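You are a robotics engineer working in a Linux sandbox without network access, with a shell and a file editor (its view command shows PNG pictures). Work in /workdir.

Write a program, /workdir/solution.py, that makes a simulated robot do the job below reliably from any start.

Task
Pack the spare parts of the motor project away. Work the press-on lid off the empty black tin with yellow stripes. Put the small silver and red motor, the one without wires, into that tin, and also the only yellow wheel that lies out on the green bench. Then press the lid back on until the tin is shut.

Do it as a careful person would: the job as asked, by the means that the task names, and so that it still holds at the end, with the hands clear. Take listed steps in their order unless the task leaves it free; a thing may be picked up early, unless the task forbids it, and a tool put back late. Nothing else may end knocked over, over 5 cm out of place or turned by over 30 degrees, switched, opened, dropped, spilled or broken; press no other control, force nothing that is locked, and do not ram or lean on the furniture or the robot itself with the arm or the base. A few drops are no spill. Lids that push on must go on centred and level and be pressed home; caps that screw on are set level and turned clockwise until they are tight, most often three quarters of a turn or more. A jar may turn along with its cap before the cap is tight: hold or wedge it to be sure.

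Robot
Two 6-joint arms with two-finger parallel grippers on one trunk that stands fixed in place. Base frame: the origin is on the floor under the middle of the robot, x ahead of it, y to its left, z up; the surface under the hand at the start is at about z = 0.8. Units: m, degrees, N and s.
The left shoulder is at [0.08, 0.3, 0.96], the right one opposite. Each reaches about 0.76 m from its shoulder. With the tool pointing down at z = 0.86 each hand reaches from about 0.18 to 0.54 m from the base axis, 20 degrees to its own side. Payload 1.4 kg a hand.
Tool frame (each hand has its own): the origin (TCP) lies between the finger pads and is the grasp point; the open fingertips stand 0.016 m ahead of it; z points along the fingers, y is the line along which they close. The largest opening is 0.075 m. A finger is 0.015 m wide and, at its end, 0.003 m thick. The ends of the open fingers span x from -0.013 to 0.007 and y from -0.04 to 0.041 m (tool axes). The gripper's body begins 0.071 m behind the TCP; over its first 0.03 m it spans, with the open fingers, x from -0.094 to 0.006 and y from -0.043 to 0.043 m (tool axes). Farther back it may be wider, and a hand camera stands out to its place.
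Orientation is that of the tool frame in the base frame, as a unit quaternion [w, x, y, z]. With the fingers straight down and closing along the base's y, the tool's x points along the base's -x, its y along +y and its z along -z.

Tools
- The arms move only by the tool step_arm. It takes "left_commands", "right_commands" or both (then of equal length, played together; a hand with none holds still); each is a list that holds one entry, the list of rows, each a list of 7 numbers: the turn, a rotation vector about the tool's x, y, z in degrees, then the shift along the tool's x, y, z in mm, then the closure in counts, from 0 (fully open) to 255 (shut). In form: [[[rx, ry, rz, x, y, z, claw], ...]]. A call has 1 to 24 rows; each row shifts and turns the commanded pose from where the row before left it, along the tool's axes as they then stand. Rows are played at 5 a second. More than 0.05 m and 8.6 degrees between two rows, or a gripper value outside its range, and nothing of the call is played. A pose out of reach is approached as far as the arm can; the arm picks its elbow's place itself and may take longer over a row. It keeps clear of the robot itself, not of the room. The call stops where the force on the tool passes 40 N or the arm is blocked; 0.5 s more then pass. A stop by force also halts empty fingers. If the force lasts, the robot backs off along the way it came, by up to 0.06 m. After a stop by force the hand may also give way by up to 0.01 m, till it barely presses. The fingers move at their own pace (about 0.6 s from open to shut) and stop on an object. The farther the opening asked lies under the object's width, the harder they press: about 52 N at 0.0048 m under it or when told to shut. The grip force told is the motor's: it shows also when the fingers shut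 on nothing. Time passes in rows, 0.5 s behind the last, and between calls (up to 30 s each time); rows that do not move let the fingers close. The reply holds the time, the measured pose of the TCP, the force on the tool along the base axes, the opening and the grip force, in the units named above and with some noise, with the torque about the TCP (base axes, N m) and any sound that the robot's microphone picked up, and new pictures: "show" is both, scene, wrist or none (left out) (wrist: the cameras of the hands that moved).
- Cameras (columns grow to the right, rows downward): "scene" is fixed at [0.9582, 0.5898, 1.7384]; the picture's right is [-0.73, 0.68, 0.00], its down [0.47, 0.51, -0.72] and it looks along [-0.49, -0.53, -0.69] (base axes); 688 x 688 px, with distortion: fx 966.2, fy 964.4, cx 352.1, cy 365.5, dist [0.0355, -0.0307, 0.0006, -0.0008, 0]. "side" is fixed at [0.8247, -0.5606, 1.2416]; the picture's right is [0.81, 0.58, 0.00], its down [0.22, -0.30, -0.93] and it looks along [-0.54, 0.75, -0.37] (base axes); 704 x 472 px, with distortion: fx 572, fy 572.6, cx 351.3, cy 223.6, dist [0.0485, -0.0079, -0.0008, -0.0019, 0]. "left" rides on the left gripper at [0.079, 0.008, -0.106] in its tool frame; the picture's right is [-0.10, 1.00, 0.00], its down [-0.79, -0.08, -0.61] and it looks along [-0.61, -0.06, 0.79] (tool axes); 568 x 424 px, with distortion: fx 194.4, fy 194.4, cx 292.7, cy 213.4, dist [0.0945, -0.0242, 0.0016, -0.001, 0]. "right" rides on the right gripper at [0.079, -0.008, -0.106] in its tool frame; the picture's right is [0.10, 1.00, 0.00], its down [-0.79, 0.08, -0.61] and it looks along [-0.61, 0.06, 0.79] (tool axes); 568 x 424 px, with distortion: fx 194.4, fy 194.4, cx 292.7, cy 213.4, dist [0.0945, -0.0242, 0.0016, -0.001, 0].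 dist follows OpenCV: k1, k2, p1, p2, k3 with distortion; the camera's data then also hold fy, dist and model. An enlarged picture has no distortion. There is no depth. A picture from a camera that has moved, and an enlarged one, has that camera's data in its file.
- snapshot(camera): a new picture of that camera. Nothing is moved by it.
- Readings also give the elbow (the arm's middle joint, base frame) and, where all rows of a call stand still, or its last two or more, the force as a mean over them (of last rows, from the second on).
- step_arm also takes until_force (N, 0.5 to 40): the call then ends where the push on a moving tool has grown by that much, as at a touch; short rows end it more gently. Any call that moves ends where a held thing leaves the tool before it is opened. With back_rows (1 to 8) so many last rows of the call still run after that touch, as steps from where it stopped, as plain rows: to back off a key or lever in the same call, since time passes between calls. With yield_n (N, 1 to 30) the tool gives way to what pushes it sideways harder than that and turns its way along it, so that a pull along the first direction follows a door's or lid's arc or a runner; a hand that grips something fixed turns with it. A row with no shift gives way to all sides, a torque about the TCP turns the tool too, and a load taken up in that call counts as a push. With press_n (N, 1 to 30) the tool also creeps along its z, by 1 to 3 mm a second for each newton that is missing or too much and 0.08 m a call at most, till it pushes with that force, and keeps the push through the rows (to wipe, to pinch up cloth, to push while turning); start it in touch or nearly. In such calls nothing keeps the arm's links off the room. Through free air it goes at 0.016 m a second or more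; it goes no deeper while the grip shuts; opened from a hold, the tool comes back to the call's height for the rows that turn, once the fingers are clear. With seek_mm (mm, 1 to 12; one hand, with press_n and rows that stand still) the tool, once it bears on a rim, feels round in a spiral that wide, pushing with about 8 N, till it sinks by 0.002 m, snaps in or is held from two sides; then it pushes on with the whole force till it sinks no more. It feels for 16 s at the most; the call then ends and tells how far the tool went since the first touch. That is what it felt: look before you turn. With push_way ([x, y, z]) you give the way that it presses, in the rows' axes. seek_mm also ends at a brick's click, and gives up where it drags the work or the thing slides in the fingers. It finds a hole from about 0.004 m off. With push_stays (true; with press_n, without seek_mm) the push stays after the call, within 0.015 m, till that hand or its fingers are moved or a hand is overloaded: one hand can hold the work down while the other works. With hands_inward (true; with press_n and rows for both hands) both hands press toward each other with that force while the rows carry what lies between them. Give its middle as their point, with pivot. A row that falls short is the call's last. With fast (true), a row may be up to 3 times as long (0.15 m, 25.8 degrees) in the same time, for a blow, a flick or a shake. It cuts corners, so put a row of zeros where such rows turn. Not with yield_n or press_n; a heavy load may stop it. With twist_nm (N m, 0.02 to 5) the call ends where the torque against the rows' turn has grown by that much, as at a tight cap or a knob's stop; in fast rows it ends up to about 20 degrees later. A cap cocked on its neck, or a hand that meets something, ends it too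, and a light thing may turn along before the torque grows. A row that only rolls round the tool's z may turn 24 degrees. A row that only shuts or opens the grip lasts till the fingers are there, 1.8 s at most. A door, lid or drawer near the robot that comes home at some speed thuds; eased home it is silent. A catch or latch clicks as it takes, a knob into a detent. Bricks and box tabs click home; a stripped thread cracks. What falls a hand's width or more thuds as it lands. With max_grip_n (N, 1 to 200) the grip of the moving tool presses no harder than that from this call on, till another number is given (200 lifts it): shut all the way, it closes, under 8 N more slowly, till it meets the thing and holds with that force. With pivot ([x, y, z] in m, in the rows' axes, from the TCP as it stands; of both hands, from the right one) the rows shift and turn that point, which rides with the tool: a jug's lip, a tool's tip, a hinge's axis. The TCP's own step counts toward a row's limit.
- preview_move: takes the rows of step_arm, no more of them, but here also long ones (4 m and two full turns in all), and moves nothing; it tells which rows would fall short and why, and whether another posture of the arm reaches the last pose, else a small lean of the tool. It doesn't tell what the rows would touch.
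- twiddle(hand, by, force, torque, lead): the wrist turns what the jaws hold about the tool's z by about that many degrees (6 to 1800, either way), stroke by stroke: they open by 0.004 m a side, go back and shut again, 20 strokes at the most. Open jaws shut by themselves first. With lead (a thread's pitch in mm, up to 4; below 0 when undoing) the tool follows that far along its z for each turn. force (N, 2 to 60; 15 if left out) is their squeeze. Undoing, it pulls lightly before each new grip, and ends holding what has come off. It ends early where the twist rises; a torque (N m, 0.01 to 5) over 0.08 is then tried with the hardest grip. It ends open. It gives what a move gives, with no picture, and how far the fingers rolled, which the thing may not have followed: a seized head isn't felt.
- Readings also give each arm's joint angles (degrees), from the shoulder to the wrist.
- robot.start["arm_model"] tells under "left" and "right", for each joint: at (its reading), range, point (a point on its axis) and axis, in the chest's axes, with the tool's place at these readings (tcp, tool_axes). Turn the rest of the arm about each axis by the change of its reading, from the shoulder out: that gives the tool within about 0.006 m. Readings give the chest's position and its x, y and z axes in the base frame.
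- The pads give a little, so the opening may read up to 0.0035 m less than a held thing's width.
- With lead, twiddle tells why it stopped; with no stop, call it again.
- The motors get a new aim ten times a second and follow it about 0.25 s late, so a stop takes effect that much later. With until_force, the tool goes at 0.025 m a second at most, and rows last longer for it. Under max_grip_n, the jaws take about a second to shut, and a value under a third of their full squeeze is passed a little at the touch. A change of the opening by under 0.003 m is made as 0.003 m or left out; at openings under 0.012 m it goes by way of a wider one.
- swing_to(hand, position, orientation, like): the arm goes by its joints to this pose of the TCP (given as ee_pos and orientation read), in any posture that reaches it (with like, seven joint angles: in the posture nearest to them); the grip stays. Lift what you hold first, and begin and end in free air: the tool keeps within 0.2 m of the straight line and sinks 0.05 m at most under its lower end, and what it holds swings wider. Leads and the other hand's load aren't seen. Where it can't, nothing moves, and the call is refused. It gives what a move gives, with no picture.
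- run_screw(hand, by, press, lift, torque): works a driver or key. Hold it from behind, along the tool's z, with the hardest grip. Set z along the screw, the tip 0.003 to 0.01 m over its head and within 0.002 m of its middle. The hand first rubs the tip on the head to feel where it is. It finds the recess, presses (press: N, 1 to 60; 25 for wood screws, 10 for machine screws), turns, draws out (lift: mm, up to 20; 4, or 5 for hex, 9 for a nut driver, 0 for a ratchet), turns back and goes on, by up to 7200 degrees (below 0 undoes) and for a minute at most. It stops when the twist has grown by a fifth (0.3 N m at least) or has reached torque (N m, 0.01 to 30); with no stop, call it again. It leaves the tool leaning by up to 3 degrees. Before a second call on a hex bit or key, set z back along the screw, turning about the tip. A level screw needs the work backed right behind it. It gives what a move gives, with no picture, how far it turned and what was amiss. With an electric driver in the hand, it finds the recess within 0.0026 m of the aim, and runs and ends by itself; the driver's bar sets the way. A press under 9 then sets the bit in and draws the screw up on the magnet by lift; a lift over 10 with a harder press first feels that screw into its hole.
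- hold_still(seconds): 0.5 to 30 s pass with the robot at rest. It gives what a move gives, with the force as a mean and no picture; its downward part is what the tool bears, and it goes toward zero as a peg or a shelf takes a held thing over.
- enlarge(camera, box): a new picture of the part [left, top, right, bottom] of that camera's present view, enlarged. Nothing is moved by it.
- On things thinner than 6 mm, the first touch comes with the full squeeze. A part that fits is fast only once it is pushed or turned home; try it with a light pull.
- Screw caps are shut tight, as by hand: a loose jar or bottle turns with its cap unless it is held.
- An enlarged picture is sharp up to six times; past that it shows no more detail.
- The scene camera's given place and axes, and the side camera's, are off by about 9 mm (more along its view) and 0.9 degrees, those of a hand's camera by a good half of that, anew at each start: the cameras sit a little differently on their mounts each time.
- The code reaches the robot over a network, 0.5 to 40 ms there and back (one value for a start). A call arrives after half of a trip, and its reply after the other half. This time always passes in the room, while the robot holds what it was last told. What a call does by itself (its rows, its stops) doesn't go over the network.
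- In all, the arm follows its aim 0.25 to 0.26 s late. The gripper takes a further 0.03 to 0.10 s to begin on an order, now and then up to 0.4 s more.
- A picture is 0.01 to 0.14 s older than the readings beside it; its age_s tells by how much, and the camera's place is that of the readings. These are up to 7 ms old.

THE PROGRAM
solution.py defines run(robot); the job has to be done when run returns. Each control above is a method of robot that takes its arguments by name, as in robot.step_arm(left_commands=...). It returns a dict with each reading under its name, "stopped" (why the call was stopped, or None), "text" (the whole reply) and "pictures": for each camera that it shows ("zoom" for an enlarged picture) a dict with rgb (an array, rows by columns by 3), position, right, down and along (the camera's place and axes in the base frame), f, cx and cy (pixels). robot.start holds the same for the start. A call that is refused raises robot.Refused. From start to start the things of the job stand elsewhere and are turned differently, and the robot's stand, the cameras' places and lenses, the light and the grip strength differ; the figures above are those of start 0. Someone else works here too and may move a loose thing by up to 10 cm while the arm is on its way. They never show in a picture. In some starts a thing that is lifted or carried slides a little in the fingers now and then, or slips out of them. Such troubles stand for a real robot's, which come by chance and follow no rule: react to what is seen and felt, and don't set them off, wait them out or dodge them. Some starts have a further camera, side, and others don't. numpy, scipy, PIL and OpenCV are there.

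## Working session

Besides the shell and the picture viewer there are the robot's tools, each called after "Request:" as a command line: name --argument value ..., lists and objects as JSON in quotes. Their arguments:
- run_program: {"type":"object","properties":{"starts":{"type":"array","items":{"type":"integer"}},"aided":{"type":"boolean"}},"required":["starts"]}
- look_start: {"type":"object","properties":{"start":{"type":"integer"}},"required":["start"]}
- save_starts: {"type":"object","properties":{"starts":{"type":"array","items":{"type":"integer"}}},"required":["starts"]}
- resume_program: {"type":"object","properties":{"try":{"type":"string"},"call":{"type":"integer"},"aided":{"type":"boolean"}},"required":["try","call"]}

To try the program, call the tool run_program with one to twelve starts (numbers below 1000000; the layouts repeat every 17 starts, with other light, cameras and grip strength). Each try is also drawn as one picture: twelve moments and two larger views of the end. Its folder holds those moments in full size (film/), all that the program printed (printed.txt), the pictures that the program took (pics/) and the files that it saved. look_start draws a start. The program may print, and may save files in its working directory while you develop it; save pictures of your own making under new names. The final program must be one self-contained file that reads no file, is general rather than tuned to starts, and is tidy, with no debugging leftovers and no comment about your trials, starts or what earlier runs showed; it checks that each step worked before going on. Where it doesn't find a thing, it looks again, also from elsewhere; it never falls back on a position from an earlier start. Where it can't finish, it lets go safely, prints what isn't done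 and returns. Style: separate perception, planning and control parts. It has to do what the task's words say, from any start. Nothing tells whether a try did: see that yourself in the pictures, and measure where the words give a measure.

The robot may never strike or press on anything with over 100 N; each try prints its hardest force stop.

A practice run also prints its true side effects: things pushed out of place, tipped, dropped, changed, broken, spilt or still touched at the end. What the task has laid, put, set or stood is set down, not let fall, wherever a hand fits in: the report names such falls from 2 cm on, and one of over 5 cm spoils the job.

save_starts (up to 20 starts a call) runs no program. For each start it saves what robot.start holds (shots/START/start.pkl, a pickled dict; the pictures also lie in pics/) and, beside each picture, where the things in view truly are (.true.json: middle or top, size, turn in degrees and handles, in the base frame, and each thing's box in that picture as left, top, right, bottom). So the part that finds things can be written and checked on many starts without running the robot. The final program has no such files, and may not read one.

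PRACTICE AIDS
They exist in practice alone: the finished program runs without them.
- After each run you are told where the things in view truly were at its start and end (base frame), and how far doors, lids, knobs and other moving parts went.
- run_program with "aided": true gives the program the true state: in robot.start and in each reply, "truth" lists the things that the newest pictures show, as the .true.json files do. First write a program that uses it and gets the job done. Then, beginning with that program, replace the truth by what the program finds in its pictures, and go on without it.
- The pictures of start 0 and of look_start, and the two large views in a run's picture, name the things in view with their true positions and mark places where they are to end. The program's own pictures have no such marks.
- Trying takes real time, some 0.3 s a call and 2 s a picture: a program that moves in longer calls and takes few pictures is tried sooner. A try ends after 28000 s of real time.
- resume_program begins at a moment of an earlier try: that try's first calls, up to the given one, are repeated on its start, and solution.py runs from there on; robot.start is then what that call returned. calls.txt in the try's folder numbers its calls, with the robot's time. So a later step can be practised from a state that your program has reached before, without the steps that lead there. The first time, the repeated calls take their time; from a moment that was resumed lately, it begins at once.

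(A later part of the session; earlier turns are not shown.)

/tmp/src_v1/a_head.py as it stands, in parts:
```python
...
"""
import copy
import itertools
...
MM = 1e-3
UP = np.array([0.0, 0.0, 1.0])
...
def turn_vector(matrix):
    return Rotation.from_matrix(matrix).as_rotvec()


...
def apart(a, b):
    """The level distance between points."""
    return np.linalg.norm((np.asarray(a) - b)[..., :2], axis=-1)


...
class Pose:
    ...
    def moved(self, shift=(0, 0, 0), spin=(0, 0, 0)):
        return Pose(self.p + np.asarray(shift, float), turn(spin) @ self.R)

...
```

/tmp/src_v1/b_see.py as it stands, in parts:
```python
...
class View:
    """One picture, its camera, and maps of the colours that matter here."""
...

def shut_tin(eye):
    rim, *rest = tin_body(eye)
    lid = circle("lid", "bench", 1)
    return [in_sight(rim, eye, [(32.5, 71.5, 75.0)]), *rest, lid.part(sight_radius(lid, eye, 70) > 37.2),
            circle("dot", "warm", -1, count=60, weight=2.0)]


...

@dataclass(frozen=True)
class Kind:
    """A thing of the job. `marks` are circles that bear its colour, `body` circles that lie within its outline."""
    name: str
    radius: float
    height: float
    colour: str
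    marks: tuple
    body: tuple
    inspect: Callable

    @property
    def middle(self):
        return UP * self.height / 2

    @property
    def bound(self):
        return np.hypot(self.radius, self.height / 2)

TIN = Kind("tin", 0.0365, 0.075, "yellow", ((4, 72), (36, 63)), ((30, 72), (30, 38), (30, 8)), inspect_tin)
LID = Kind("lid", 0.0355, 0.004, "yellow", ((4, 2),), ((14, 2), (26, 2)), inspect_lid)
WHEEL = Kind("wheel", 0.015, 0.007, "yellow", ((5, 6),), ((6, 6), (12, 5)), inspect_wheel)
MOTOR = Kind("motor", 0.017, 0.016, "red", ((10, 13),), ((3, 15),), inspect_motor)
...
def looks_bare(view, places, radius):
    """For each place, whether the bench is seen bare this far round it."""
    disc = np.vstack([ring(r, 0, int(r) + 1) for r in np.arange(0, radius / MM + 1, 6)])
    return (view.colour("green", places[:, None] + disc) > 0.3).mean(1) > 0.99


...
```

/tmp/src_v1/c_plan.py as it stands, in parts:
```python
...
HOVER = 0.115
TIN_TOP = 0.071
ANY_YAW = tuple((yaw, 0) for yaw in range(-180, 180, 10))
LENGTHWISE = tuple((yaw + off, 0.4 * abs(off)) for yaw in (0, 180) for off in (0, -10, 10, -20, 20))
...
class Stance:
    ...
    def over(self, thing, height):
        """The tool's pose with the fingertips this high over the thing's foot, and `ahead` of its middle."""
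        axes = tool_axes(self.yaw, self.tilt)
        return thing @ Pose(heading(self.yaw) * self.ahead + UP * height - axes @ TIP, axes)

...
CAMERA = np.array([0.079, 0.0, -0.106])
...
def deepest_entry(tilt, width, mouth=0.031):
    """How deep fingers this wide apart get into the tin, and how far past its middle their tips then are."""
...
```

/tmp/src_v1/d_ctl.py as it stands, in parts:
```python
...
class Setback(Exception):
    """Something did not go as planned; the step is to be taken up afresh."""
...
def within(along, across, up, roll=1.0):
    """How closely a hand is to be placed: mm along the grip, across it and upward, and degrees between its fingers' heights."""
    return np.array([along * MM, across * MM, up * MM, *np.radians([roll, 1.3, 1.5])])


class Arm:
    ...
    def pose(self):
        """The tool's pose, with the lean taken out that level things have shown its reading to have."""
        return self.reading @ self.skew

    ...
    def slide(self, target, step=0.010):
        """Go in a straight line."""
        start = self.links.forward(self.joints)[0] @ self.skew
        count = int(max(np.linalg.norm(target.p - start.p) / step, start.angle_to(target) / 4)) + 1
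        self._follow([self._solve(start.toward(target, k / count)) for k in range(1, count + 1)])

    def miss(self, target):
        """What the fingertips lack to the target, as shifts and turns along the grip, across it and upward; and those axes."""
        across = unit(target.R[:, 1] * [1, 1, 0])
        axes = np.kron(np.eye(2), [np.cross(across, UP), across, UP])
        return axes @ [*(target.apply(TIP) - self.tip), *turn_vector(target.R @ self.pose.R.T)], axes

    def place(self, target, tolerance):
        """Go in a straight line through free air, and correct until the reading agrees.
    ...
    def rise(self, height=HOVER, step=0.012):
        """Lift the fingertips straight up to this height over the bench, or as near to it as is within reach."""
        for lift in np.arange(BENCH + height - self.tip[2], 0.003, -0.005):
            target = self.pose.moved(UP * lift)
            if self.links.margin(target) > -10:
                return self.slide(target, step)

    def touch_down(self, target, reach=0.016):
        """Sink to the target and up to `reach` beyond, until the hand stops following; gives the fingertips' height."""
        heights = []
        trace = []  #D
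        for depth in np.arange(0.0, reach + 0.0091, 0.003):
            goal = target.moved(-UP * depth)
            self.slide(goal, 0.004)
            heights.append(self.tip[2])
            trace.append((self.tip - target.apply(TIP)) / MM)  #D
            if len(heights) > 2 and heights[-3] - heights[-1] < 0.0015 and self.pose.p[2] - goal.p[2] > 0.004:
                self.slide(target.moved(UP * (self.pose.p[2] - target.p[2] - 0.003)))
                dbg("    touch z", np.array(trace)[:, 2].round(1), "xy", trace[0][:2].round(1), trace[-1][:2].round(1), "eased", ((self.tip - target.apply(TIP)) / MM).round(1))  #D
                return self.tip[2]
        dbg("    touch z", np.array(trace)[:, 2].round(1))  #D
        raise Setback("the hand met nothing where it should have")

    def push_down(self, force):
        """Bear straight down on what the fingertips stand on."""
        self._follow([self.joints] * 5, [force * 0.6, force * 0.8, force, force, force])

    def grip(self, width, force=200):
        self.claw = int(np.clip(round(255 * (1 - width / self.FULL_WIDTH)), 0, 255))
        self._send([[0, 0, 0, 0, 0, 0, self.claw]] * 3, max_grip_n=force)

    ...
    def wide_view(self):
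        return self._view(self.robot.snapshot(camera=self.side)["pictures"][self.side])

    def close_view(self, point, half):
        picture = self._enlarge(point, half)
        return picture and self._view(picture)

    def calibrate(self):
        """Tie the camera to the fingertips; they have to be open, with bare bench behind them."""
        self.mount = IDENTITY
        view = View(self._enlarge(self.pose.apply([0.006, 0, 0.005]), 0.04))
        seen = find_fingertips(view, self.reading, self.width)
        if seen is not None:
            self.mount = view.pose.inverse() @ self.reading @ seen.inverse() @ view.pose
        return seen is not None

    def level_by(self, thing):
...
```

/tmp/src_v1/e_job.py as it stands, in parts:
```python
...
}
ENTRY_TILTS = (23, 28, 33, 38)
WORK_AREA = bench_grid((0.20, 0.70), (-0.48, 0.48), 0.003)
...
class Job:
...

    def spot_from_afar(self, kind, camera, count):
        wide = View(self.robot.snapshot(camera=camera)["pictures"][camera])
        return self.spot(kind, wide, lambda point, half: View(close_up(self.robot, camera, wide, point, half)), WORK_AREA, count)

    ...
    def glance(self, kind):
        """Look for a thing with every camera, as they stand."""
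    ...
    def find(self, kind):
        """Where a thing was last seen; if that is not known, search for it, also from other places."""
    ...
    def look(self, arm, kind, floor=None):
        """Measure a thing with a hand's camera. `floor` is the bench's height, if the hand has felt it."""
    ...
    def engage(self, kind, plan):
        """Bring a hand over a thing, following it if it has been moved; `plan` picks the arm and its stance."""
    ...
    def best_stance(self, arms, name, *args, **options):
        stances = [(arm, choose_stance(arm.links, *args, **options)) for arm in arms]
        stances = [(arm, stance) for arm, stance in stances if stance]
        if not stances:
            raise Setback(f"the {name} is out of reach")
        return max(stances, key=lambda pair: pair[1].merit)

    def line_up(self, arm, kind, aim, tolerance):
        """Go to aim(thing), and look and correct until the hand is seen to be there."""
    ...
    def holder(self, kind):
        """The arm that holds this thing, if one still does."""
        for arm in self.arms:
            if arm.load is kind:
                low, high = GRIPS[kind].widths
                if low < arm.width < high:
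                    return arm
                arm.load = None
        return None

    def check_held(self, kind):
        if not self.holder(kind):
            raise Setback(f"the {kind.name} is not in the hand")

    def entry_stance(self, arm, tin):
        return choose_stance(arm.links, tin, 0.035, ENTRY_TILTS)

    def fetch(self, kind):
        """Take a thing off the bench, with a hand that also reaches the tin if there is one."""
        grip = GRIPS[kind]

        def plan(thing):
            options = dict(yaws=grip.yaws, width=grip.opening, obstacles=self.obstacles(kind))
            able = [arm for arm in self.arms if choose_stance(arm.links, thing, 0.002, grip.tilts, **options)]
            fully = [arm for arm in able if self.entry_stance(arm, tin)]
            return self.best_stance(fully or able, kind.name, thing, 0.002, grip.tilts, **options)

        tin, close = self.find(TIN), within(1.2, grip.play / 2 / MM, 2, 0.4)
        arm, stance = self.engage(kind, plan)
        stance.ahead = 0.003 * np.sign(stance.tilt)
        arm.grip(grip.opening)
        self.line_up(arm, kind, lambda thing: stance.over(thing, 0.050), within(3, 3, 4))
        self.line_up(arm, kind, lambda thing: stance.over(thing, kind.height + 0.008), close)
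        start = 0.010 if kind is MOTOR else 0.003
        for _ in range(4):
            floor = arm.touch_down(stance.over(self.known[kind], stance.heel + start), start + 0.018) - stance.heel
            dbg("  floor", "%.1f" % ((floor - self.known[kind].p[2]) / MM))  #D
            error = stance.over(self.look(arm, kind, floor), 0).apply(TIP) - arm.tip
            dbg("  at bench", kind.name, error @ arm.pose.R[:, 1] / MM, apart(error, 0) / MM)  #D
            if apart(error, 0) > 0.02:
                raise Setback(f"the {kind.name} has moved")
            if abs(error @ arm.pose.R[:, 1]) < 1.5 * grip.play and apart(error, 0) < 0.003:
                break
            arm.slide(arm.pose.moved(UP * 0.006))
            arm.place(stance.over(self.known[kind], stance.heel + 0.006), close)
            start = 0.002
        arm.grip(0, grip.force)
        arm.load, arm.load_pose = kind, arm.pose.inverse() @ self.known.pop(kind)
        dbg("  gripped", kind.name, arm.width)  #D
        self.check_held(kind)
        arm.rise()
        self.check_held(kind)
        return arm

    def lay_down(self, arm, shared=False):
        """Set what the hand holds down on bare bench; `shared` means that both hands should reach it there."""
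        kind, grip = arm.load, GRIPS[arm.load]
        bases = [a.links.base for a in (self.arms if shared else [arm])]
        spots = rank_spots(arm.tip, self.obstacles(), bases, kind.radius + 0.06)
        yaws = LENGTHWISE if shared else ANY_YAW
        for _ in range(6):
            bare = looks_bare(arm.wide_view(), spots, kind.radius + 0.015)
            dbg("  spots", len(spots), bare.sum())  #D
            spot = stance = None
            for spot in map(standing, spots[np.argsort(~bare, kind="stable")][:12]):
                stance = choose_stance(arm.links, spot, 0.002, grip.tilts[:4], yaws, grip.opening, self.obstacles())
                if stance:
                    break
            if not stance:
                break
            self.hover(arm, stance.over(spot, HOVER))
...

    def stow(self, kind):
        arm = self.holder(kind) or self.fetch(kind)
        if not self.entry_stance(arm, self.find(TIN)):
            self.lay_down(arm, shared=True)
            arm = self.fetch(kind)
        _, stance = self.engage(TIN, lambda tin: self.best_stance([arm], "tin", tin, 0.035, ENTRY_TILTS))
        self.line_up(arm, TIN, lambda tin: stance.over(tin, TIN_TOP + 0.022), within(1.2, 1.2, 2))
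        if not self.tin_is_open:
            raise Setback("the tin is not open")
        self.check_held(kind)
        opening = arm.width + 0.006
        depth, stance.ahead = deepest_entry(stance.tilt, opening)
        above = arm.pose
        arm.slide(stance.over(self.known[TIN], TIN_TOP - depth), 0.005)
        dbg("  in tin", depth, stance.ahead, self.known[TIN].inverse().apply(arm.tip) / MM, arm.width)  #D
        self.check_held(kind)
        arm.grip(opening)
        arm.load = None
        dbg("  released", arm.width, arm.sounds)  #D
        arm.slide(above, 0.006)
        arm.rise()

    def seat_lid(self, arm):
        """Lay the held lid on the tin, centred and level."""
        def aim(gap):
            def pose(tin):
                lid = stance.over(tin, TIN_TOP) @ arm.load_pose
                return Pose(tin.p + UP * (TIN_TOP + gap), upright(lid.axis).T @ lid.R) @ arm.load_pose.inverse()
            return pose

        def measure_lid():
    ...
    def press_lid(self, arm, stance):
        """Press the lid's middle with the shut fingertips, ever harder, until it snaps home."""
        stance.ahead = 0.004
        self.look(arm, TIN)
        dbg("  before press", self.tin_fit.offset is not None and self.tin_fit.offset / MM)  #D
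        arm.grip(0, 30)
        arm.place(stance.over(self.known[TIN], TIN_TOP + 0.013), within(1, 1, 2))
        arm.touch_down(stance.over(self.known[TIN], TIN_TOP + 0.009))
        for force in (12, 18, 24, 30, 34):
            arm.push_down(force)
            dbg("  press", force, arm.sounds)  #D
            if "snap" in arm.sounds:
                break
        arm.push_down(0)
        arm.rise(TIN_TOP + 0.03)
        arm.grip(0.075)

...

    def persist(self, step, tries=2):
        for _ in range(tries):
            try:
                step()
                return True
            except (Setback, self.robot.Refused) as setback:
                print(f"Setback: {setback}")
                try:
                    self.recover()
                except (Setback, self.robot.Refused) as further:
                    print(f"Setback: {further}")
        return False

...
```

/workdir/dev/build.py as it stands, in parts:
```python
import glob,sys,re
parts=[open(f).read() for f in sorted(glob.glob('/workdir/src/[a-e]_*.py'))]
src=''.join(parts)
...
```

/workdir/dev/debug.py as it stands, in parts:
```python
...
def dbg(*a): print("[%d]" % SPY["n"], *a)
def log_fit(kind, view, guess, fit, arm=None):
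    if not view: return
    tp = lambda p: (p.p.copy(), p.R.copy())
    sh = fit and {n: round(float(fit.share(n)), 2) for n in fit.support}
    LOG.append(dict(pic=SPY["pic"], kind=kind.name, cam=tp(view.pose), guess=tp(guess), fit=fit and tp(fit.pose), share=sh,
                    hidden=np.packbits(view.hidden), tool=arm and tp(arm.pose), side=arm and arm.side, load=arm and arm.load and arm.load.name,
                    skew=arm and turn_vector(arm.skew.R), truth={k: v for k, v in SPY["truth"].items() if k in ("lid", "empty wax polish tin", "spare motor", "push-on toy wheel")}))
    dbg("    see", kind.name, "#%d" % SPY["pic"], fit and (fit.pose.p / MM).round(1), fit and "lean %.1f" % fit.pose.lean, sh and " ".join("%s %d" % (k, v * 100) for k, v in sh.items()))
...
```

View /tmp/a.png

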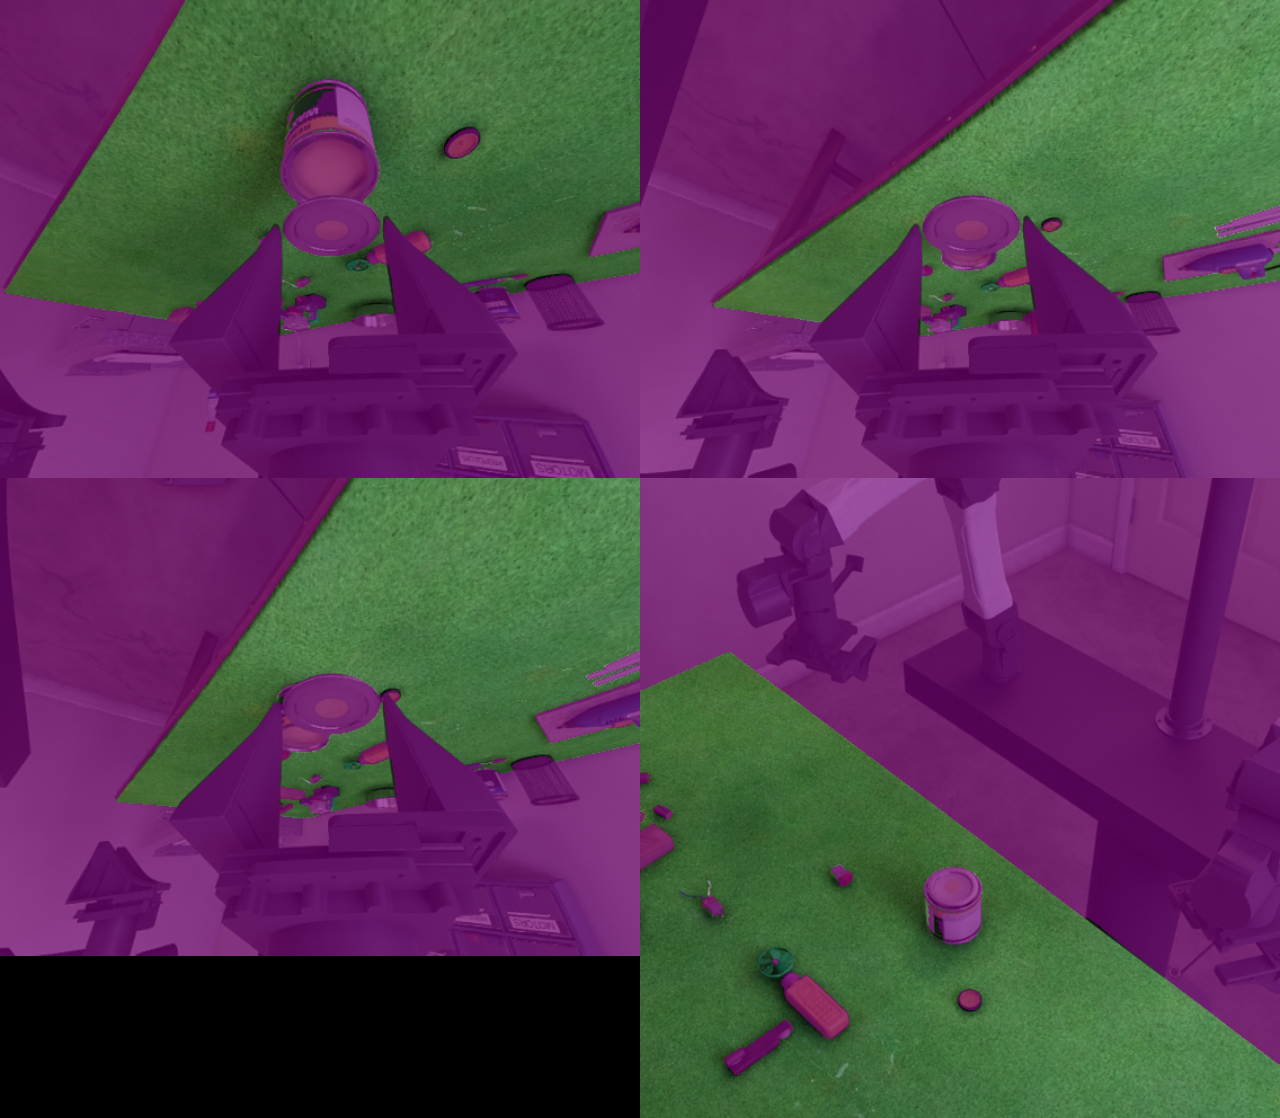

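```bash
cd /workdir; cat > dev/ed.py <<'E'
def sub(f,a,b,n=1):
    s=open(f).read(); assert s.count(a)>=1,(f,a); open(f,'w').write(s.replace(a,b,n))
def between(f,a,b,new):
    s=open(f).read(); i=s.index(a); j=s.index(b,i); open(f,'w').write(s[:i]+new+s[j:])
A,B,C,D,J=('/workdir/src/'+n for n in ('a_head.py','b_see.py','c_plan.py','d_ctl.py','e_job.py'))
E
PYTHONPATH=dev python3 - <<'E'
from ed import *
sub(D,'heights[-3] - heights[-1] < 0.0015 and self.pose.p[2] - goal.p[2] > 0.004','heights[-3] - heights[-1] < 0.001 and self.pose.p[2] - goal.p[2] > 0.007')
sub(D,'reach + 0.0091','reach + 0.0121')
sub(D,'''        return seen is not None
''','''        dbg("calibrate", self.side, seen is not None and (self.mount.p / MM).round(1), np.degrees(turn_vector(self.mount.R)))  #D
        return seen is not None
''')
sub(J,'''                arm.load = None
                arm.place(grasp.moved(UP * 0.002), within(1, 1, 1.5))
            arm.slide(grasp, 0.004)
''','''                arm.load = None
            if arm.width > 0.066:
                arm.place(grasp.moved(UP * 0.001), within(1, 1, 1.5))
''')
between(J,'@dataclass(frozen=True)\nclass Grip','ENTRY_TILTS','''@dataclass(frozen=True)
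class Grip:
    """How a thing is taken off the bench: the opening, the squeeze, the widths that mean it is held,
    the stances to choose from, and the play (mm) that the fingers have along the grip and across it."""
    opening: float
    force: float
    widths: tuple
    tilts: tuple
    yaws: tuple
    play: tuple


GRIPS = {
    LID: Grip(0.075, 25, (0.065, 0.074), (20, 14, 26, 32), ANY_YAW, (2.5, 1.8)),
    MOTOR: Grip(0.046, 30, (0.013, 0.026), (10, 20, 0, 30, -10, 38, -20, -30), LENGTHWISE, (4.5, 4.5)),
    WHEEL: Grip(0.050, 25, (0.022, 0.033), (20, 10, 0, 30, -10, 38, -20), ANY_YAW, (2.5, 3.5)),
}
''')
sub(J,'within(1.2, grip.play / 2 / MM, 2, 0.4)','within(*np.multiply(grip.play, 0.4), 2, 0.4)')
between(J,'            error = stance.over(self.look(arm, kind, floor), 0)','        arm.grip(0, grip.force)','''            error, _ = arm.miss(stance.over(self.look(arm, kind, floor), 0))
            dbg("  at bench", kind.name, (error[:2] / MM).round(1))  #D
            if apart(error, 0) > 0.025:
                raise Setback(f"the {kind.name} has moved")
            if np.all(np.abs(error[:2]) < np.multiply(grip.play, MM)):
                break
            arm.slide(arm.pose.moved(UP * 0.008))
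            arm.place(stance.over(self.known[kind], stance.heel + 0.007), close)
            start = 0.002
''')
sub(J,'''            bare = looks_bare(arm.wide_view(), spots, kind.radius + 0.015)
''','''            views = [arm.wide_view(), *map(self.fixed_view, self.fixed_cameras)]
            bare = np.any([looks_bare(view, spots, kind.radius + 0.03) for view in views], 0)
''')
sub(J,'''    def spot_from_afar(self, kind, camera, count):
        wide = View(self.robot.snapshot(camera=camera)["pictures"][camera])
''','''    def fixed_view(self, camera):
        return View(self.robot.snapshot(camera=camera)["pictures"][camera])

    def spot_from_afar(self, kind, camera, count):
        wide = self.fixed_view(camera)
''')
between(J,'    def stow(self','    def seat_lid(','''    def lies_in_tin(self, kind, arms):
        """Look down into the tin for a thing."""
        def plan(tin):
            return self.best_stance(arms, "tin", tin, HOVER, (0,), ahead=CAMERA[0])

        arm, _ = self.engage(TIN, plan)
        tin = self.known[TIN]
        view = arm.close_view(tin.p + UP * TIN_TOP, 0.040)
        log_fit(kind, view, tin, None, arm)  #D
        return True

    def put_in_tin(self, arm, kind):
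        _, stance = self.engage(TIN, lambda tin: self.best_stance([arm], "tin", tin, 0.035, ENTRY_TILTS))
        self.check_held(kind)
        opening = arm.width + 0.005
        depth, stance.ahead = deepest_entry(stance.tilt, opening)
        self.line_up(arm, TIN, lambda tin: stance.over(tin, TIN_TOP + 0.014), within(1.5, 1.5, 3))
        if not self.tin_is_open:
            raise Setback("the tin is not open")
        above = arm.pose
        for share in (0.4, 1.0):
            arm.place(stance.over(self.known[TIN], TIN_TOP - share * depth), within(1.5, 1.5, 2))
        dbg("  in tin", stance.tilt, "%.0f" % (depth / MM), arm.miss(stance.over(self.known[TIN], TIN_TOP - depth))[0][:3] / MM, arm.width)  #D
        self.check_held(kind)
        arm.grip(opening)
        arm.load = None
        arm.grip(opening - 0.004)
        dbg("  released", arm.width, arm.reply[arm.side + "_finger_force"], arm.sounds)  #D
        arm.slide(above, 0.006)
        arm.rise()
        arm.grip(0.075)

    def stow(self, kind):
        arm = self.holder(kind) or self.fetch(kind)
        if not self.entry_stance(arm, self.find(TIN)):
            self.lay_down(arm, shared=True)
            arm = self.fetch(kind)
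        self.put_in_tin(arm, kind)
        if not self.lies_in_tin(kind, [arm]) and self.glance(kind):
            raise Setback(f"the {kind.name} lies beside the tin")

''')
between(J,'        for force in (12, 18, 24, 30, 34):','    def shut_tin(','''        with contextlib.suppress(Setback):
            for force in (12, 18, 24, 30, 34, 38):
                if "snap" not in arm.sounds:
                    arm.push_down(force)
                    dbg("  press", force, arm.sounds)  #D
            arm.push_down(0)
        arm.rise(TIN_TOP + 0.03)
        arm.grip(0.075)

''')
sub(A,'import copy','import contextlib\nimport copy')
sub(J,'def persist(self, step, tries=2):','def persist(self, step, tries=3):')
E
python3 dev/build.py
```

```text
1465 lines
```

Request:
run_program --starts '[1,2,4,5,6,7]'

```text
start 1: the program ran to its end; ended at 375 s after 393 calls; force stops 0; side effects: none; picture: runs/031_start1/film.png
truly, at the start (base frame, m): empty wax polish tin middle [0.416, -0.048, 0.835], turned 78.0 degrees; spare motor middle [0.515, -0.102, 0.808], turned -90.0 degrees; push-on toy wheel middle [0.561, 0.326, 0.803], turned 132.0 degrees; lid middle [0.416, -0.048, 0.873], turned 78.0 degrees; wood offcut middle [0.63, -0.39, 0.805], turned -75.0 degrees; lolly stick middle [0.603, 0.475, 0.801], turned -92.0 degrees; white motor lead middle [0.664, -0.202, 0.809]; wood offcut middle [0.615, -0.48, 0.805], turned -35.0 degrees; blue motor lead middle [0.683, -0.206, 0.809]; lolly stick middle [0.625, 0.49, 0.801], turned -87.0 degrees; sawn pine block middle [0.7, -0.335, 0.81], turned 5.0 degrees; wired motor middle [0.675, -0.173, 0.808], turned 90.0 degrees; hot glue stick middle [0.679, 0.431, 0.803], turned -171.0 degrees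; hot glue stick middle [0.696, 0.415, 0.803], turned 177.0 degrees; hot glue stick middle [0.717, 0.42, 0.803], turned 4.0 degrees; red push-in terminal middle [0.757, -0.259, 0.809], turned to 0.0 degrees (shut 0.0, open 90.0)
truly, at the end (base frame, m): empty wax polish tin middle [0.407, -0.057, 0.835], turned 75.0 degrees; spare motor middle [0.407, -0.049, 0.812], turned -133.0 degrees; push-on toy wheel middle [0.417, -0.069, 0.818], turned 55.0 degrees; lolly stick middle [0.603, 0.475, 0.801], turned -92.0 degrees; lid middle [0.407, -0.057, 0.873], turned 75.0 degrees; wood offcut middle [0.63, -0.39, 0.805], turned -75.0 degrees; wood offcut middle [0.615, -0.48, 0.805], turned -35.0 degrees; lolly stick middle [0.625, 0.49, 0.801], turned -87.0 degrees; hot glue stick middle [0.679, 0.431, 0.803], turned -171.0 degrees; hot glue stick middle [0.696, 0.415, 0.803], turned 177.0 degrees; sawn pine block middle [0.7, -0.335, 0.81], turned 5.0 degrees; white motor lead middle [0.664, -0.202, 0.809]; hot glue stick middle [0.717, 0.42, 0.803], turned 4.0 degrees; sanding block middle [0.66, -0.58, 0.815], turned -10.0 degrees; wired motor middle [0.675, -0.173, 0.808], turned 90.0 degrees; wood offcut middle [0.725, -0.47, 0.804], turned 5.0 degrees
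truly, parts that move: red push-in terminal turns from 0 (shut) to 90 (open) degrees: 0 at the start, 0 to 0 on the way, 0 at the end; black push-in terminal turns from 0 (shut) to 90 (open) degrees: 0 at the start, 0 to 0 on the way, 0 at the end; battery box switch slides from 0 (shut) to 8 (open) mm: -0 at the start, -0 to -0 on the way, -0 at the end; red spare motor shaft turns from 0 (shut) to 360 (open) degrees: 0 at the start, 0 to 0 on the way, -0 at the end; pinwheel pin turns from 0 (shut) to 360 (open) degrees: 0 at the start, 0 to 0 on the way, 0 at the end; wired motor shaft turns from 0 (shut) to 360 (open) degrees: 0 at the start, 0 to 0 on the way, 0 at the end
 100 foot 100 flank 45 mouth 72
[358]   line_up tin h 83.7 err [-0.4  0.5 -0.2] [-0.2  0.1 -0. ]
[359]     see lid #73 [408.4 -57.9 885.9] lean 0.3 loose_dot 100 loose_top 100 loose_foot 11
[359]   lid in hand [ 4.76 -0.47 15.9 ] 0.28836739211841056
[371]     touch z [-0.3 -0.7 -3.4 -3.7 -3.9] xy [0.6 0.3] [1.5 1.1] eased [ 0.8  1.1 -3. ]
[371]   seated [ 0.78  1.14 72.02] 0.0685
[374]     see tin #74 [407.5 -56.9 806.8] lean 0.4 rim 49 band 100 foot 95 flank 43 lid 100 dot 90
[374]   before press [0.44 0.26 0.69]
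[385]     touch z [ 0.4 -1.1 -2.9 -5.8 -6.9 -7.1 -7.4] xy [-0.1  0.8] [1.  1.5] eased [ 0.7  1.8 -6.3]
[386]   press 12 
[387]   press 18 snap
[391]     see tin #75 [407.4 -57.8 804.6] lean 0.4 rim 100 band 100 foot 100 flank 52 lid 100 dot 100
[391] DONE pressing the lid on
The parts are packed and the tin is shut.
calls 393 t 375.1 looks 62 place: n 39 iters 2.6 unsettled 4
................................................................................................................................................................................................................................................................................................................................................................................................................................................................................................................................................................................................................................................................................................................................................................................................................................................................................................................................................................................................................................................................................................................................................................................................................................................................................................................................................................................................................................................................................................................................................................................................................................................................

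start 2: the program ran to its end; ended at 247 s after 250 calls; force stops 0; side effects: none; picture: runs/031_start2/film.png
truly, at the start (base frame, m): empty wax polish tin middle [0.468, 0.175, 0.835], turned -108.0 degrees; spare motor middle [0.465, -0.102, 0.808], turned -90.0 degrees; push-on toy wheel middle [0.386, 0.205, 0.803], turned -153.0 degrees; lid middle [0.468, 0.175, 0.873], turned -108.0 degrees; red spare motor shaft middle [0.465, -0.121, 0.807], turned to 0.0 degrees (shut 0.0, open 360.0); white motor lead middle [0.614, -0.202, 0.809]; lolly stick middle [0.553, 0.475, 0.801], turned -92.0 degrees; blue motor lead middle [0.633, -0.206, 0.809]; sawn pine block middle [0.65, -0.335, 0.81], turned 5.0 degrees; wired motor middle [0.625, -0.173, 0.808], turned 90.0 degrees; lolly stick middle [0.575, 0.49, 0.801], turned -87.0 degrees; hot glue stick middle [0.629, 0.431, 0.803], turned -171.0 degrees; red push-in terminal middle [0.707, -0.259, 0.809], turned to 0.0 degrees (shut 0.0, open 90.0); black push-in terminal middle [0.707, -0.241, 0.809], turned to 0.0 degrees (shut 0.0, open 90.0); battery box switch middle [0.726, -0.25, 0.83], slid to -0.0 (shut 0.0, open 0.008); toy phone bottle middle [0.618, 0.047, 0.81], turned 87.0 degrees
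truly, at the end (base frame, m): empty wax polish tin middle [0.466, 0.176, 0.835], turned -104.0 degrees; spare motor middle [0.462, 0.181, 0.812], turned -44.0 degrees; push-on toy wheel middle [0.453, 0.166, 0.815], turned -137.0 degrees; lid middle [0.466, 0.176, 0.873], turned -99.0 degrees; lolly stick middle [0.553, 0.475, 0.801], turned -92.0 degrees; wood offcut middle [0.565, -0.48, 0.805], turned -35.0 degrees; lolly stick middle [0.575, 0.49, 0.801], turned -87.0 degrees; hot glue stick middle [0.629, 0.431, 0.803], turned -171.0 degrees; hot glue stick middle [0.646, 0.415, 0.803], turned 177.0 degrees; sawn pine block middle [0.65, -0.335, 0.81], turned 5.0 degrees; white motor lead middle [0.614, -0.202, 0.809]; hot glue stick middle [0.667, 0.42, 0.803], turned 4.0 degrees; blue motor lead middle [0.633, -0.206, 0.809]; sanding block middle [0.61, -0.58, 0.815], turned -10.0 degrees; wired motor middle [0.625, -0.173, 0.808], turned 90.0 degrees; wood offcut middle [0.675, -0.47, 0.804], turned 5.0 degrees
truly, parts that move: red spare motor shaft turns from 0 (shut) to 360 (open) degrees: 0 at the start, 0 to 0 on the way, 0 at the end; red push-in terminal turns from 0 (shut) to 90 (open) degrees: 0 at the start, 0 to 0 on the way, 0 at the end; black push-in terminal turns from 0 (shut) to 90 (open) degrees: 0 at the start, 0 to 0 on the way, 0 at the end; battery box switch slides from 0 (shut) to 8 (open) mm: -0 at the start, -0 to -0 on the way, -0 at the end; pinwheel pin turns from 0 (shut) to 360 (open) degrees: 0 at the start, 0 to 0 on the way, 0 at the end
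7.3 804.1] lean 0.1 rim 91 band 100 foot 85 flank 59 mouth 94
[222]   line_up tin h 83.3 err [0.3 0.3 0.3] [ 0.2  0.1 -0. ]
[223]     see lid #59 [464.  177.2 886.9] lean 0.2 loose_dot 73 loose_top 82 loose_foot 92
[223]   lid in hand [ 3.46  0.05 15.21] 0.1616317814449125
[230]     touch z [ 0.  -2.  -2.7 -3.5 -3.6] xy [-0.7 -0.2] [ 0.6 -0.4] eased [ 0.6 -0.6 -2.5]
[230]   seated [ 0.58 -0.61 72.51] 0.0686
[233]     see tin #60 [464.5 177.4 804.7] lean 0.0 rim 93 band 100 foot 86 flank 59 dot 100
[233]   before press [ 0.46 -0.42  0.86]
[243]     touch z [ 0.2 -1.6 -4.9 -4.9 -5.3 -5.7] xy [ 0.4 -0.2] [ 0.7 -0.2] eased [-0.3 -0.4 -4.3]
[244]   press 12 snap
[248]     see tin #61 [463.9 176.1 804.4] lean 0.2 rim 93 band 100 foot 74 flank 59 lid 85 dot 100
[248] DONE pressing the lid on
The parts are packed and the tin is shut.
calls 250 t 246.8 looks 47 place: n 27 iters 0.6 unsettled 0
.............................................................................................................................................................................................................................................................................................................................................................................................................................................................................................................................................................................................................................................................................................................................................................................................................................................................................................................................................................................................................................................................................................................................................................................................................................................................................................................................................................................................................................................................................................................................................................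...................................................................................................

start 4: the program ran to its end; ended at 457 s after 475 calls; force stops 0; side effects: none; picture: runs/031_start4/film.png
truly, at the start (base frame, m): empty wax polish tin middle [0.389, 0.058, 0.835], turned 91.0 degrees; spare motor middle [0.415, -0.152, 0.808], turned -90.0 degrees; push-on toy wheel middle [0.403, 0.174, 0.803], turned -45.0 degrees; red spare motor shaft middle [0.415, -0.171, 0.807], turned to 0.0 degrees (shut 0.0, open 360.0); white motor lead middle [0.564, -0.252, 0.809]; lolly stick middle [0.503, 0.425, 0.801], turned -92.0 degrees; blue motor lead middle [0.583, -0.256, 0.809]; wood offcut middle [0.53, -0.44, 0.805], turned -75.0 degrees; wired motor middle [0.575, -0.223, 0.808], turned 90.0 degrees; lolly stick middle [0.525, 0.44, 0.801], turned -87.0 degrees; hot glue stick middle [0.579, 0.381, 0.803], turned -171.0 degrees; hot glue stick middle [0.596, 0.365, 0.803], turned 177.0 degrees; sawn pine block middle [0.6, -0.385, 0.81], turned 5.0 degrees; lid middle [0.389, 0.058, 0.873], turned 91.0 degrees; hot glue stick middle [0.617, 0.37, 0.803], turned 4.0 degrees; wood offcut middle [0.515, -0.53, 0.805], turned -35.0 degrees
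truly, at the end (base frame, m): empty wax polish tin middle [0.373, 0.061, 0.835], turned 95.0 degrees; spare motor middle [0.381, 0.061, 0.812], turned -57.0 degrees; push-on toy wheel middle [0.355, 0.064, 0.814], turned -149.0 degrees; lolly stick middle [0.503, 0.425, 0.801], turned -92.0 degrees; lolly stick middle [0.525, 0.44, 0.801], turned -87.0 degrees; wood offcut middle [0.53, -0.44, 0.805], turned -75.0 degrees; wood offcut middle [0.515, -0.53, 0.805], turned -35.0 degrees; hot glue stick middle [0.579, 0.381, 0.803], turned -171.0 degrees; white motor lead middle [0.564, -0.252, 0.809]; hot glue stick middle [0.596, 0.365, 0.803], turned 177.0 degrees; sawn pine block middle [0.6, -0.385, 0.81], turned 5.0 degrees; blue motor lead middle [0.583, -0.256, 0.809]; wired motor middle [0.575, -0.223, 0.808], turned 90.0 degrees; lid middle [0.373, 0.061, 0.873], turned 60.0 degrees; hot glue stick middle [0.617, 0.37, 0.803], turned 4.0 degrees; plywood base board middle [0.56, 0.6, 0.804], turned -86.0 degrees
truly, parts that move: red spare motor shaft turns from 0 (shut) to 360 (open) degrees: 0 at the start, 0 to 0 on the way, 0 at the end; red push-in terminal turns from 0 (shut) to 90 (open) degrees: 0 at the start, 0 to 0 on the way, 0 at the end; black push-in terminal turns from 0 (shut) to 90 (open) degrees: 0 at the start, 0 to 0 on the way, 0 at the end; battery box switch slides from 0 (shut) to 8 (open) mm: -0 at the start, -0 to -0 on the way, -0 at the end; pinwheel pin turns from 0 (shut) to 360 (open) degrees: 0 at the start, 0 to 0 on the way, 0 at the end
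d 100 foot 86 flank 98 mouth 74
[446]   line_up tin h 84.9 err [-0.1 -0.2 -0.7] [-0.1 -0.  -0.1]
[447]     see lid #70 [368.4  67.2 889.5] lean 0.2 loose_dot 68 loose_top 98 loose_foot 97
[447]   lid in hand [ 1.05 -1.17 16.87] 0.16039888479595849
[455]     touch z [ 1.1 -1.8 -2.5 -3.  -3.2] xy [-0.5 -0.2] [0.2 0.4] eased [ 0.2  0.1 -2.1]
[455]   seated [ 0.24  0.15 72.9 ] 0.0687
[458]     see tin #71 [368.   66.2 806.4] lean 0.1 rim 100 band 100 foot 76 flank 96 dot 100
[458]   before press [0.57 0.08 1.45]
[466]     touch z [ 3.2 -0.1 -3.2 -3.8 -4. ] xy [0.2 0.7] [0.3 0.9] eased [ 0.4  0.5 -3.2]
[467]   press 12 
[468]   press 18 
[469]   press 24 snap
[473]     see tin #72 [368.2  65.6 806.3] lean 0.1 rim 100 band 100 foot 76 flank 100 lid 100 dot 100
[473] DONE pressing the lid on
The parts are packed and the tin is shut.
calls 475 t 457.3 looks 61 place: n 49 iters 3.9 unsettled 8
.............................................................................................................................................................................................................................................................................................................................................................................................................................................................................................................................................................................................................................................................................................................................................................................................................................................................................................................................................................................................................................................................................................................................................................................................................................................................................................................................................................................................................................................................................................................................................................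...................................................................................................

start 5: the program ran to its end; ended at 323 s after 627 calls; force stops 0; side effects: none; picture: runs/031_start5/film.png
truly, at the start (base frame, m): empty wax polish tin middle [0.412, 0.15, 0.835], turned 4.0 degrees; spare motor middle [0.415, -0.102, 0.808], turned -90.0 degrees; push-on toy wheel middle [0.448, 0.243, 0.803], turned -22.0 degrees; lid middle [0.412, 0.15, 0.873], turned 4.0 degrees; wood offcut middle [0.53, -0.39, 0.805], turned -75.0 degrees; sawn pine block middle [0.6, -0.335, 0.81], turned 5.0 degrees; lolly stick middle [0.503, 0.475, 0.801], turned -92.0 degrees; wood offcut middle [0.515, -0.48, 0.805], turned -35.0 degrees; wired motor middle [0.575, -0.173, 0.808], turned 90.0 degrees; hot glue stick middle [0.579, 0.431, 0.803], turned -171.0 degrees; lolly stick middle [0.525, 0.49, 0.801], turned -87.0 degrees; hot glue stick middle [0.596, 0.415, 0.803], turned 177.0 degrees; hot glue stick middle [0.617, 0.42, 0.803], turned 4.0 degrees; red push-in terminal middle [0.657, -0.259, 0.809], turned to 0.0 degrees (shut 0.0, open 90.0); black push-in terminal middle [0.657, -0.241, 0.809], turned to 0.0 degrees (shut 0.0, open 90.0); battery box switch middle [0.676, -0.25, 0.83], slid to -0.0 (shut 0.0, open 0.008)
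truly, at the end (base frame, m): empty wax polish tin middle [0.395, 0.145, 0.835], turned 14.0 degrees; push-on toy wheel middle [0.448, 0.243, 0.803], turned -22.0 degrees; lid middle [0.37, 0.32, 0.802], turned 34.0 degrees; wood offcut middle [0.53, -0.39, 0.805], turned -75.0 degrees; lolly stick middle [0.503, 0.475, 0.801], turned -92.0 degrees; wood offcut middle [0.515, -0.48, 0.805], turned -35.0 degrees; lolly stick middle [0.525, 0.49, 0.801], turned -87.0 degrees; hot glue stick middle [0.579, 0.431, 0.803], turned -171.0 degrees; sawn pine block middle [0.6, -0.335, 0.81], turned 5.0 degrees; hot glue stick middle [0.596, 0.415, 0.803], turned 177.0 degrees; hot glue stick middle [0.617, 0.42, 0.803], turned 4.0 degrees; sanding block middle [0.56, -0.58, 0.815], turned -10.0 degrees; wired motor middle [0.575, -0.173, 0.808], turned 90.0 degrees; wood offcut middle [0.625, -0.47, 0.804], turned 5.0 degrees; red push-in terminal middle [0.657, -0.259, 0.809], turned to 0.0 degrees (shut 0.0, open 90.0); black push-in terminal middle [0.657, -0.241, 0.809], turned to 0.0 degrees (shut 0.0, open 90.0)
truly, parts that move: red push-in terminal turns from 0 (shut) to 90 (open) degrees: 0 at the start, 0 to 0 on the way, 0 at the end; black push-in terminal turns from 0 (shut) to 90 (open) degrees: 0 at the start, 0 to 0 on the way, 0 at the end; battery box switch slides from 0 (shut) to 8 (open) mm: -0 at the start, -0 to -0 on the way, -0 at the end; red spare motor shaft turns from 0 (shut) to 360 (open) degrees: 0 at the start, 0 to 0 on the way, 0 at the end; pinwheel pin turns from 0 (shut) to 360 (open) degrees: 0 at the start, 0 to 0 on the way, 0 at the end
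e
[595]     see motor #442 None None None
[596]     see motor #443 None None None
[600]     see motor #445 None None None
[602]     see motor #447 None None None
[604]     see motor #449 None None None
[606]     see motor #451 None None None
[608]     see motor #453 None None None
[609]     see motor #454 None None None
[610]     see motor #455 None None None
[612]     see motor #457 None None None
[613]     see motor #458 None None None
[614]     see motor #459 None None None
[616]     see motor #461 None None None
[617]     see motor #462 None None None
[618]     see motor #463 None None None
[620]     see motor #465 None None None
[621]     see motor #466 None None None
[622]     see motor #467 None None None
Setback: the motor is nowhere to be seen
Not done: putting the motor in, putting the wheel in, pressing the lid on
calls 627 t 323.1 looks 312 place: n 14 iters 1.9 unsettled 0
.............................................................................................................................................................................................................................................................................................................................................................................................................................................................................................................................................................................................................................................................................................................................................................................................................................................................................................................................................................................................................................................................................................................................................................................................................................................................................................................................................................................................................................................................................................................................................................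...................................................................................................

start 6: the program ran to its end; ended at 447 s after 480 calls; force stops 0; side effects: none; picture: runs/031_start6/film.png
truly, at the start (base frame, m): empty wax polish tin middle [0.393, -0.05, 0.835], turned 11.0 degrees; spare motor middle [0.465, -0.102, 0.808], turned -90.0 degrees; push-on toy wheel middle [0.524, 0.163, 0.803], turned 3.0 degrees; wood offcut middle [0.58, -0.39, 0.805], turned -75.0 degrees; lid middle [0.393, -0.05, 0.873], turned 11.0 degrees; lolly stick middle [0.553, 0.475, 0.801], turned -92.0 degrees; white motor lead middle [0.614, -0.202, 0.809]; wood offcut middle [0.565, -0.48, 0.805], turned -35.0 degrees; blue motor lead middle [0.633, -0.206, 0.809]; sawn pine block middle [0.65, -0.335, 0.81], turned 5.0 degrees; wired motor middle [0.625, -0.173, 0.808], turned 90.0 degrees; lolly stick middle [0.575, 0.49, 0.801], turned -87.0 degrees; hot glue stick middle [0.629, 0.431, 0.803], turned -171.0 degrees; hot glue stick middle [0.646, 0.415, 0.803], turned 177.0 degrees; red push-in terminal middle [0.707, -0.259, 0.809], turned to 0.0 degrees (shut 0.0, open 90.0); black push-in terminal middle [0.707, -0.241, 0.809], turned to 0.0 degrees (shut 0.0, open 90.0)
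truly, at the end (base frame, m): empty wax polish tin middle [0.381, -0.06, 0.835], turned 19.0 degrees; spare motor middle [0.385, -0.048, 0.812], turned -117.0 degrees; push-on toy wheel middle [0.377, -0.056, 0.822], turned -16.0 degrees; wood offcut middle [0.58, -0.39, 0.805], turned -75.0 degrees; lolly stick middle [0.553, 0.475, 0.801], turned -92.0 degrees; wood offcut middle [0.565, -0.48, 0.805], turned -35.0 degrees; lolly stick middle [0.575, 0.49, 0.801], turned -87.0 degrees; lid middle [0.381, -0.06, 0.873], turned 28.0 degrees; hot glue stick middle [0.629, 0.431, 0.803], turned -171.0 degrees; sawn pine block middle [0.65, -0.335, 0.81], turned 5.0 degrees; hot glue stick middle [0.646, 0.415, 0.803], turned 177.0 degrees; white motor lead middle [0.614, -0.202, 0.809]; blue motor lead middle [0.633, -0.206, 0.809]; hot glue stick middle [0.667, 0.42, 0.803], turned 4.0 degrees; sanding block middle [0.61, -0.58, 0.815], turned -10.0 degrees; wired motor middle [0.625, -0.173, 0.808], turned 90.0 degrees
truly, parts that move: red push-in terminal turns from 0 (shut) to 90 (open) degrees: 0 at the start, 0 to 0 on the way, 0 at the end; black push-in terminal turns from 0 (shut) to 90 (open) degrees: 0 at the start, 0 to 0 on the way, 0 at the end; battery box switch slides from 0 (shut) to 8 (open) mm: -0 at the start, -0 to -0 on the way, -0 at the end; red spare motor shaft turns from 0 (shut) to 360 (open) degrees: 0 at the start, 0 to 0.7 on the way, 0.7 at the end; pinwheel pin turns from 0 (shut) to 360 (open) degrees: 0 at the start, 0 to 0 on the way, 0 at the end; wired motor shaft turns from 0 (shut) to 360 (open) degrees: 0 at the start, 0 to 0 on the way, 0 at the end
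im 95 band 96 foot 98 flank 89 mouth 70
[440]   line_up tin h 84.8 err [-0.6 -0.7 -0.5] [-0.3 -0.4  0. ]
[441]     see lid #68 [381.9 -69.8 882.4] lean 0.4 loose_dot 100 loose_top 98 loose_foot 11
[441]   lid in hand [ 5.36  0.12 15.69] 0.3519892841693029
[458]     touch z [ 1.2  0.7 -0.8 -3.6 -5.5 -5.7 -5.8] xy [0.3 0.3] [3.2 2. ] eased [ 2.   1.2 -5.2]
[458]   seated [ 2.02  1.19 69.75] 0.0686
[461]     see tin #69 [381.3 -69.4 799.7] lean 0.1 rim 97 band 100 foot 90 flank 93 dot 100
[461]   before press [ 2.53 -0.26 -1.68]
[472]     touch z [ 3.7 -0.6 -2.  -5.8 -6.9 -7.1 -7. ] xy [2.5 1.7] [2.2 0.7] eased [ 1.9  1.3 -6.6]
[473]   press 12 
[474]   press 18 snap
[478]     see tin #70 [381.3 -69.2 799.7] lean 0.0 rim 97 band 100 foot 98 flank 90 dot 100
[478] DONE pressing the lid on
The parts are packed and the tin is shut.
calls 480 t 446.9 looks 59 place: n 47 iters 4.4 unsettled 5
.............................................................................................................................................................................................................................................................................................................................................................................................................................................................................................................................................................................................................................................................................................................................................................................................................................................................................................................................................................................................................................................................................................................................................................................................................................................................................................................................................................................................................................................................................................................................................................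...................................................................................................

start 7: the program ran to its end; ended at 298 s after 299 calls; force stops 0; side effects: none; picture: runs/031_start7/film.png
truly, at the start (base frame, m): empty wax polish tin middle [0.437, 0.023, 0.835], turned 123.0 degrees; spare motor middle [0.515, -0.102, 0.808], turned -90.0 degrees; push-on toy wheel middle [0.479, 0.146, 0.803], turned -20.0 degrees; white motor lead end middle [0.652, -0.229, 0.801], turned 26.0 degrees; lid middle [0.437, 0.023, 0.873], turned 123.0 degrees; lolly stick middle [0.603, 0.475, 0.801], turned -92.0 degrees; white motor lead middle [0.664, -0.202, 0.809]; lolly stick middle [0.625, 0.49, 0.801], turned -87.0 degrees; blue motor lead middle [0.683, -0.206, 0.809]; sawn pine block middle [0.7, -0.335, 0.81], turned 5.0 degrees; wired motor middle [0.675, -0.173, 0.808], turned 90.0 degrees; wired motor shaft middle [0.675, -0.154, 0.807], turned to 0.0 degrees (shut 0.0, open 360.0); hot glue stick middle [0.679, 0.431, 0.803], turned -171.0 degrees; red push-in terminal middle [0.757, -0.259, 0.809], turned to 0.0 degrees (shut 0.0, open 90.0); black push-in terminal middle [0.757, -0.241, 0.809], turned to 0.0 degrees (shut 0.0, open 90.0); toy phone bottle middle [0.668, 0.047, 0.81], turned 87.0 degrees
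truly, at the end (base frame, m): empty wax polish tin middle [0.434, 0.025, 0.835], turned 121.0 degrees; spare motor middle [0.428, 0.022, 0.812], turned -110.0 degrees; push-on toy wheel middle [0.445, 0.011, 0.815], turned -34.0 degrees; lolly stick middle [0.603, 0.475, 0.801], turned -92.0 degrees; wood offcut middle [0.63, -0.39, 0.805], turned -75.0 degrees; wood offcut middle [0.615, -0.48, 0.805], turned -35.0 degrees; lolly stick middle [0.625, 0.49, 0.801], turned -87.0 degrees; lid middle [0.434, 0.025, 0.873], turned 106.0 degrees; hot glue stick middle [0.679, 0.431, 0.803], turned -171.0 degrees; white motor lead end middle [0.652, -0.229, 0.801], turned 26.0 degrees; hot glue stick middle [0.696, 0.415, 0.803], turned 177.0 degrees; sawn pine block middle [0.7, -0.335, 0.81], turned 5.0 degrees; white motor lead middle [0.664, -0.202, 0.809]; blue motor lead middle [0.683, -0.206, 0.809]; sanding block middle [0.66, -0.58, 0.815], turned -10.0 degrees; hot glue stick middle [0.717, 0.42, 0.803], turned 4.0 degrees
truly, parts that move: wired motor shaft turns from 0 (shut) to 360 (open) degrees: 0 at the start, 0 to 0 on the way, 0 at the end; red push-in terminal turns from 0 (shut) to 90 (open) degrees: 0 at the start, 0 to 0 on the way, 0 at the end; black push-in terminal turns from 0 (shut) to 90 (open) degrees: 0 at the start, 0 to 0 on the way, 0 at the end; battery box switch slides from 0 (shut) to 8 (open) mm: -0 at the start, -0 to -0 on the way, -0 at the end; red spare motor shaft turns from 0 (shut) to 360 (open) degrees: 0 at the start, 0 to 0 on the way, -0 at the end; pinwheel pin turns from 0 (shut) to 360 (open) degrees: 0 at the start, 0 to 0 on the way, 0 at the end
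4.7 803. ] lean 0.1 rim 100 band 100 foot 73 flank 93 mouth 89
[271]   line_up tin h 84.2 err [-0.3 -1.1  0.2] [0.1 0.  0.2]
[272]     see lid #69 [433.4  25.6 885.6] lean 0.0 loose_dot 100 loose_top 100 loose_foot 8
[272]   lid in hand [ 1.55  0.33 17.09] 0.013069668790550994
[280]     touch z [-1.7 -2.8 -3.3 -3.6 -3.6] xy [-0.3  0.2] [ 0.9 -0.4] eased [ 0.5  0.  -2.8]
[280]   seated [ 0.51 -0.01 72.17] 0.0684
[283]     see tin #70 [433.3  25.6 803.6] lean 0.1 rim 99 band 100 foot 73 flank 91 dot 100
[283]   before press [ 0.35 -0.17  0.93]
[292]     touch z [ 2.2 -1.1 -4.1 -4.2 -4.5] xy [ 1.  -0.7] [ 0.5 -0.4] eased [ 0.2 -0.6 -3.6]
[293]   press 12 snap
[297]     see tin #71 [433.4  26.2 803.1] lean 0.1 rim 99 band 100 foot 71 flank 93 lid 100 dot 100
[297] DONE pressing the lid on
The parts are packed and the tin is shut.
calls 299 t 298.5 looks 56 place: n 30 iters 1.8 unsettled 0
.............................................................................................................................................................................................................................................................................................................................................................................................................................................................................................................................................................................................................................................................................................................................................................................................................................................................................................................................................................................................................................................................................................................................................................................................................................................................................................................................................................................................................................................................................................................................................................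...................................................................................................
```

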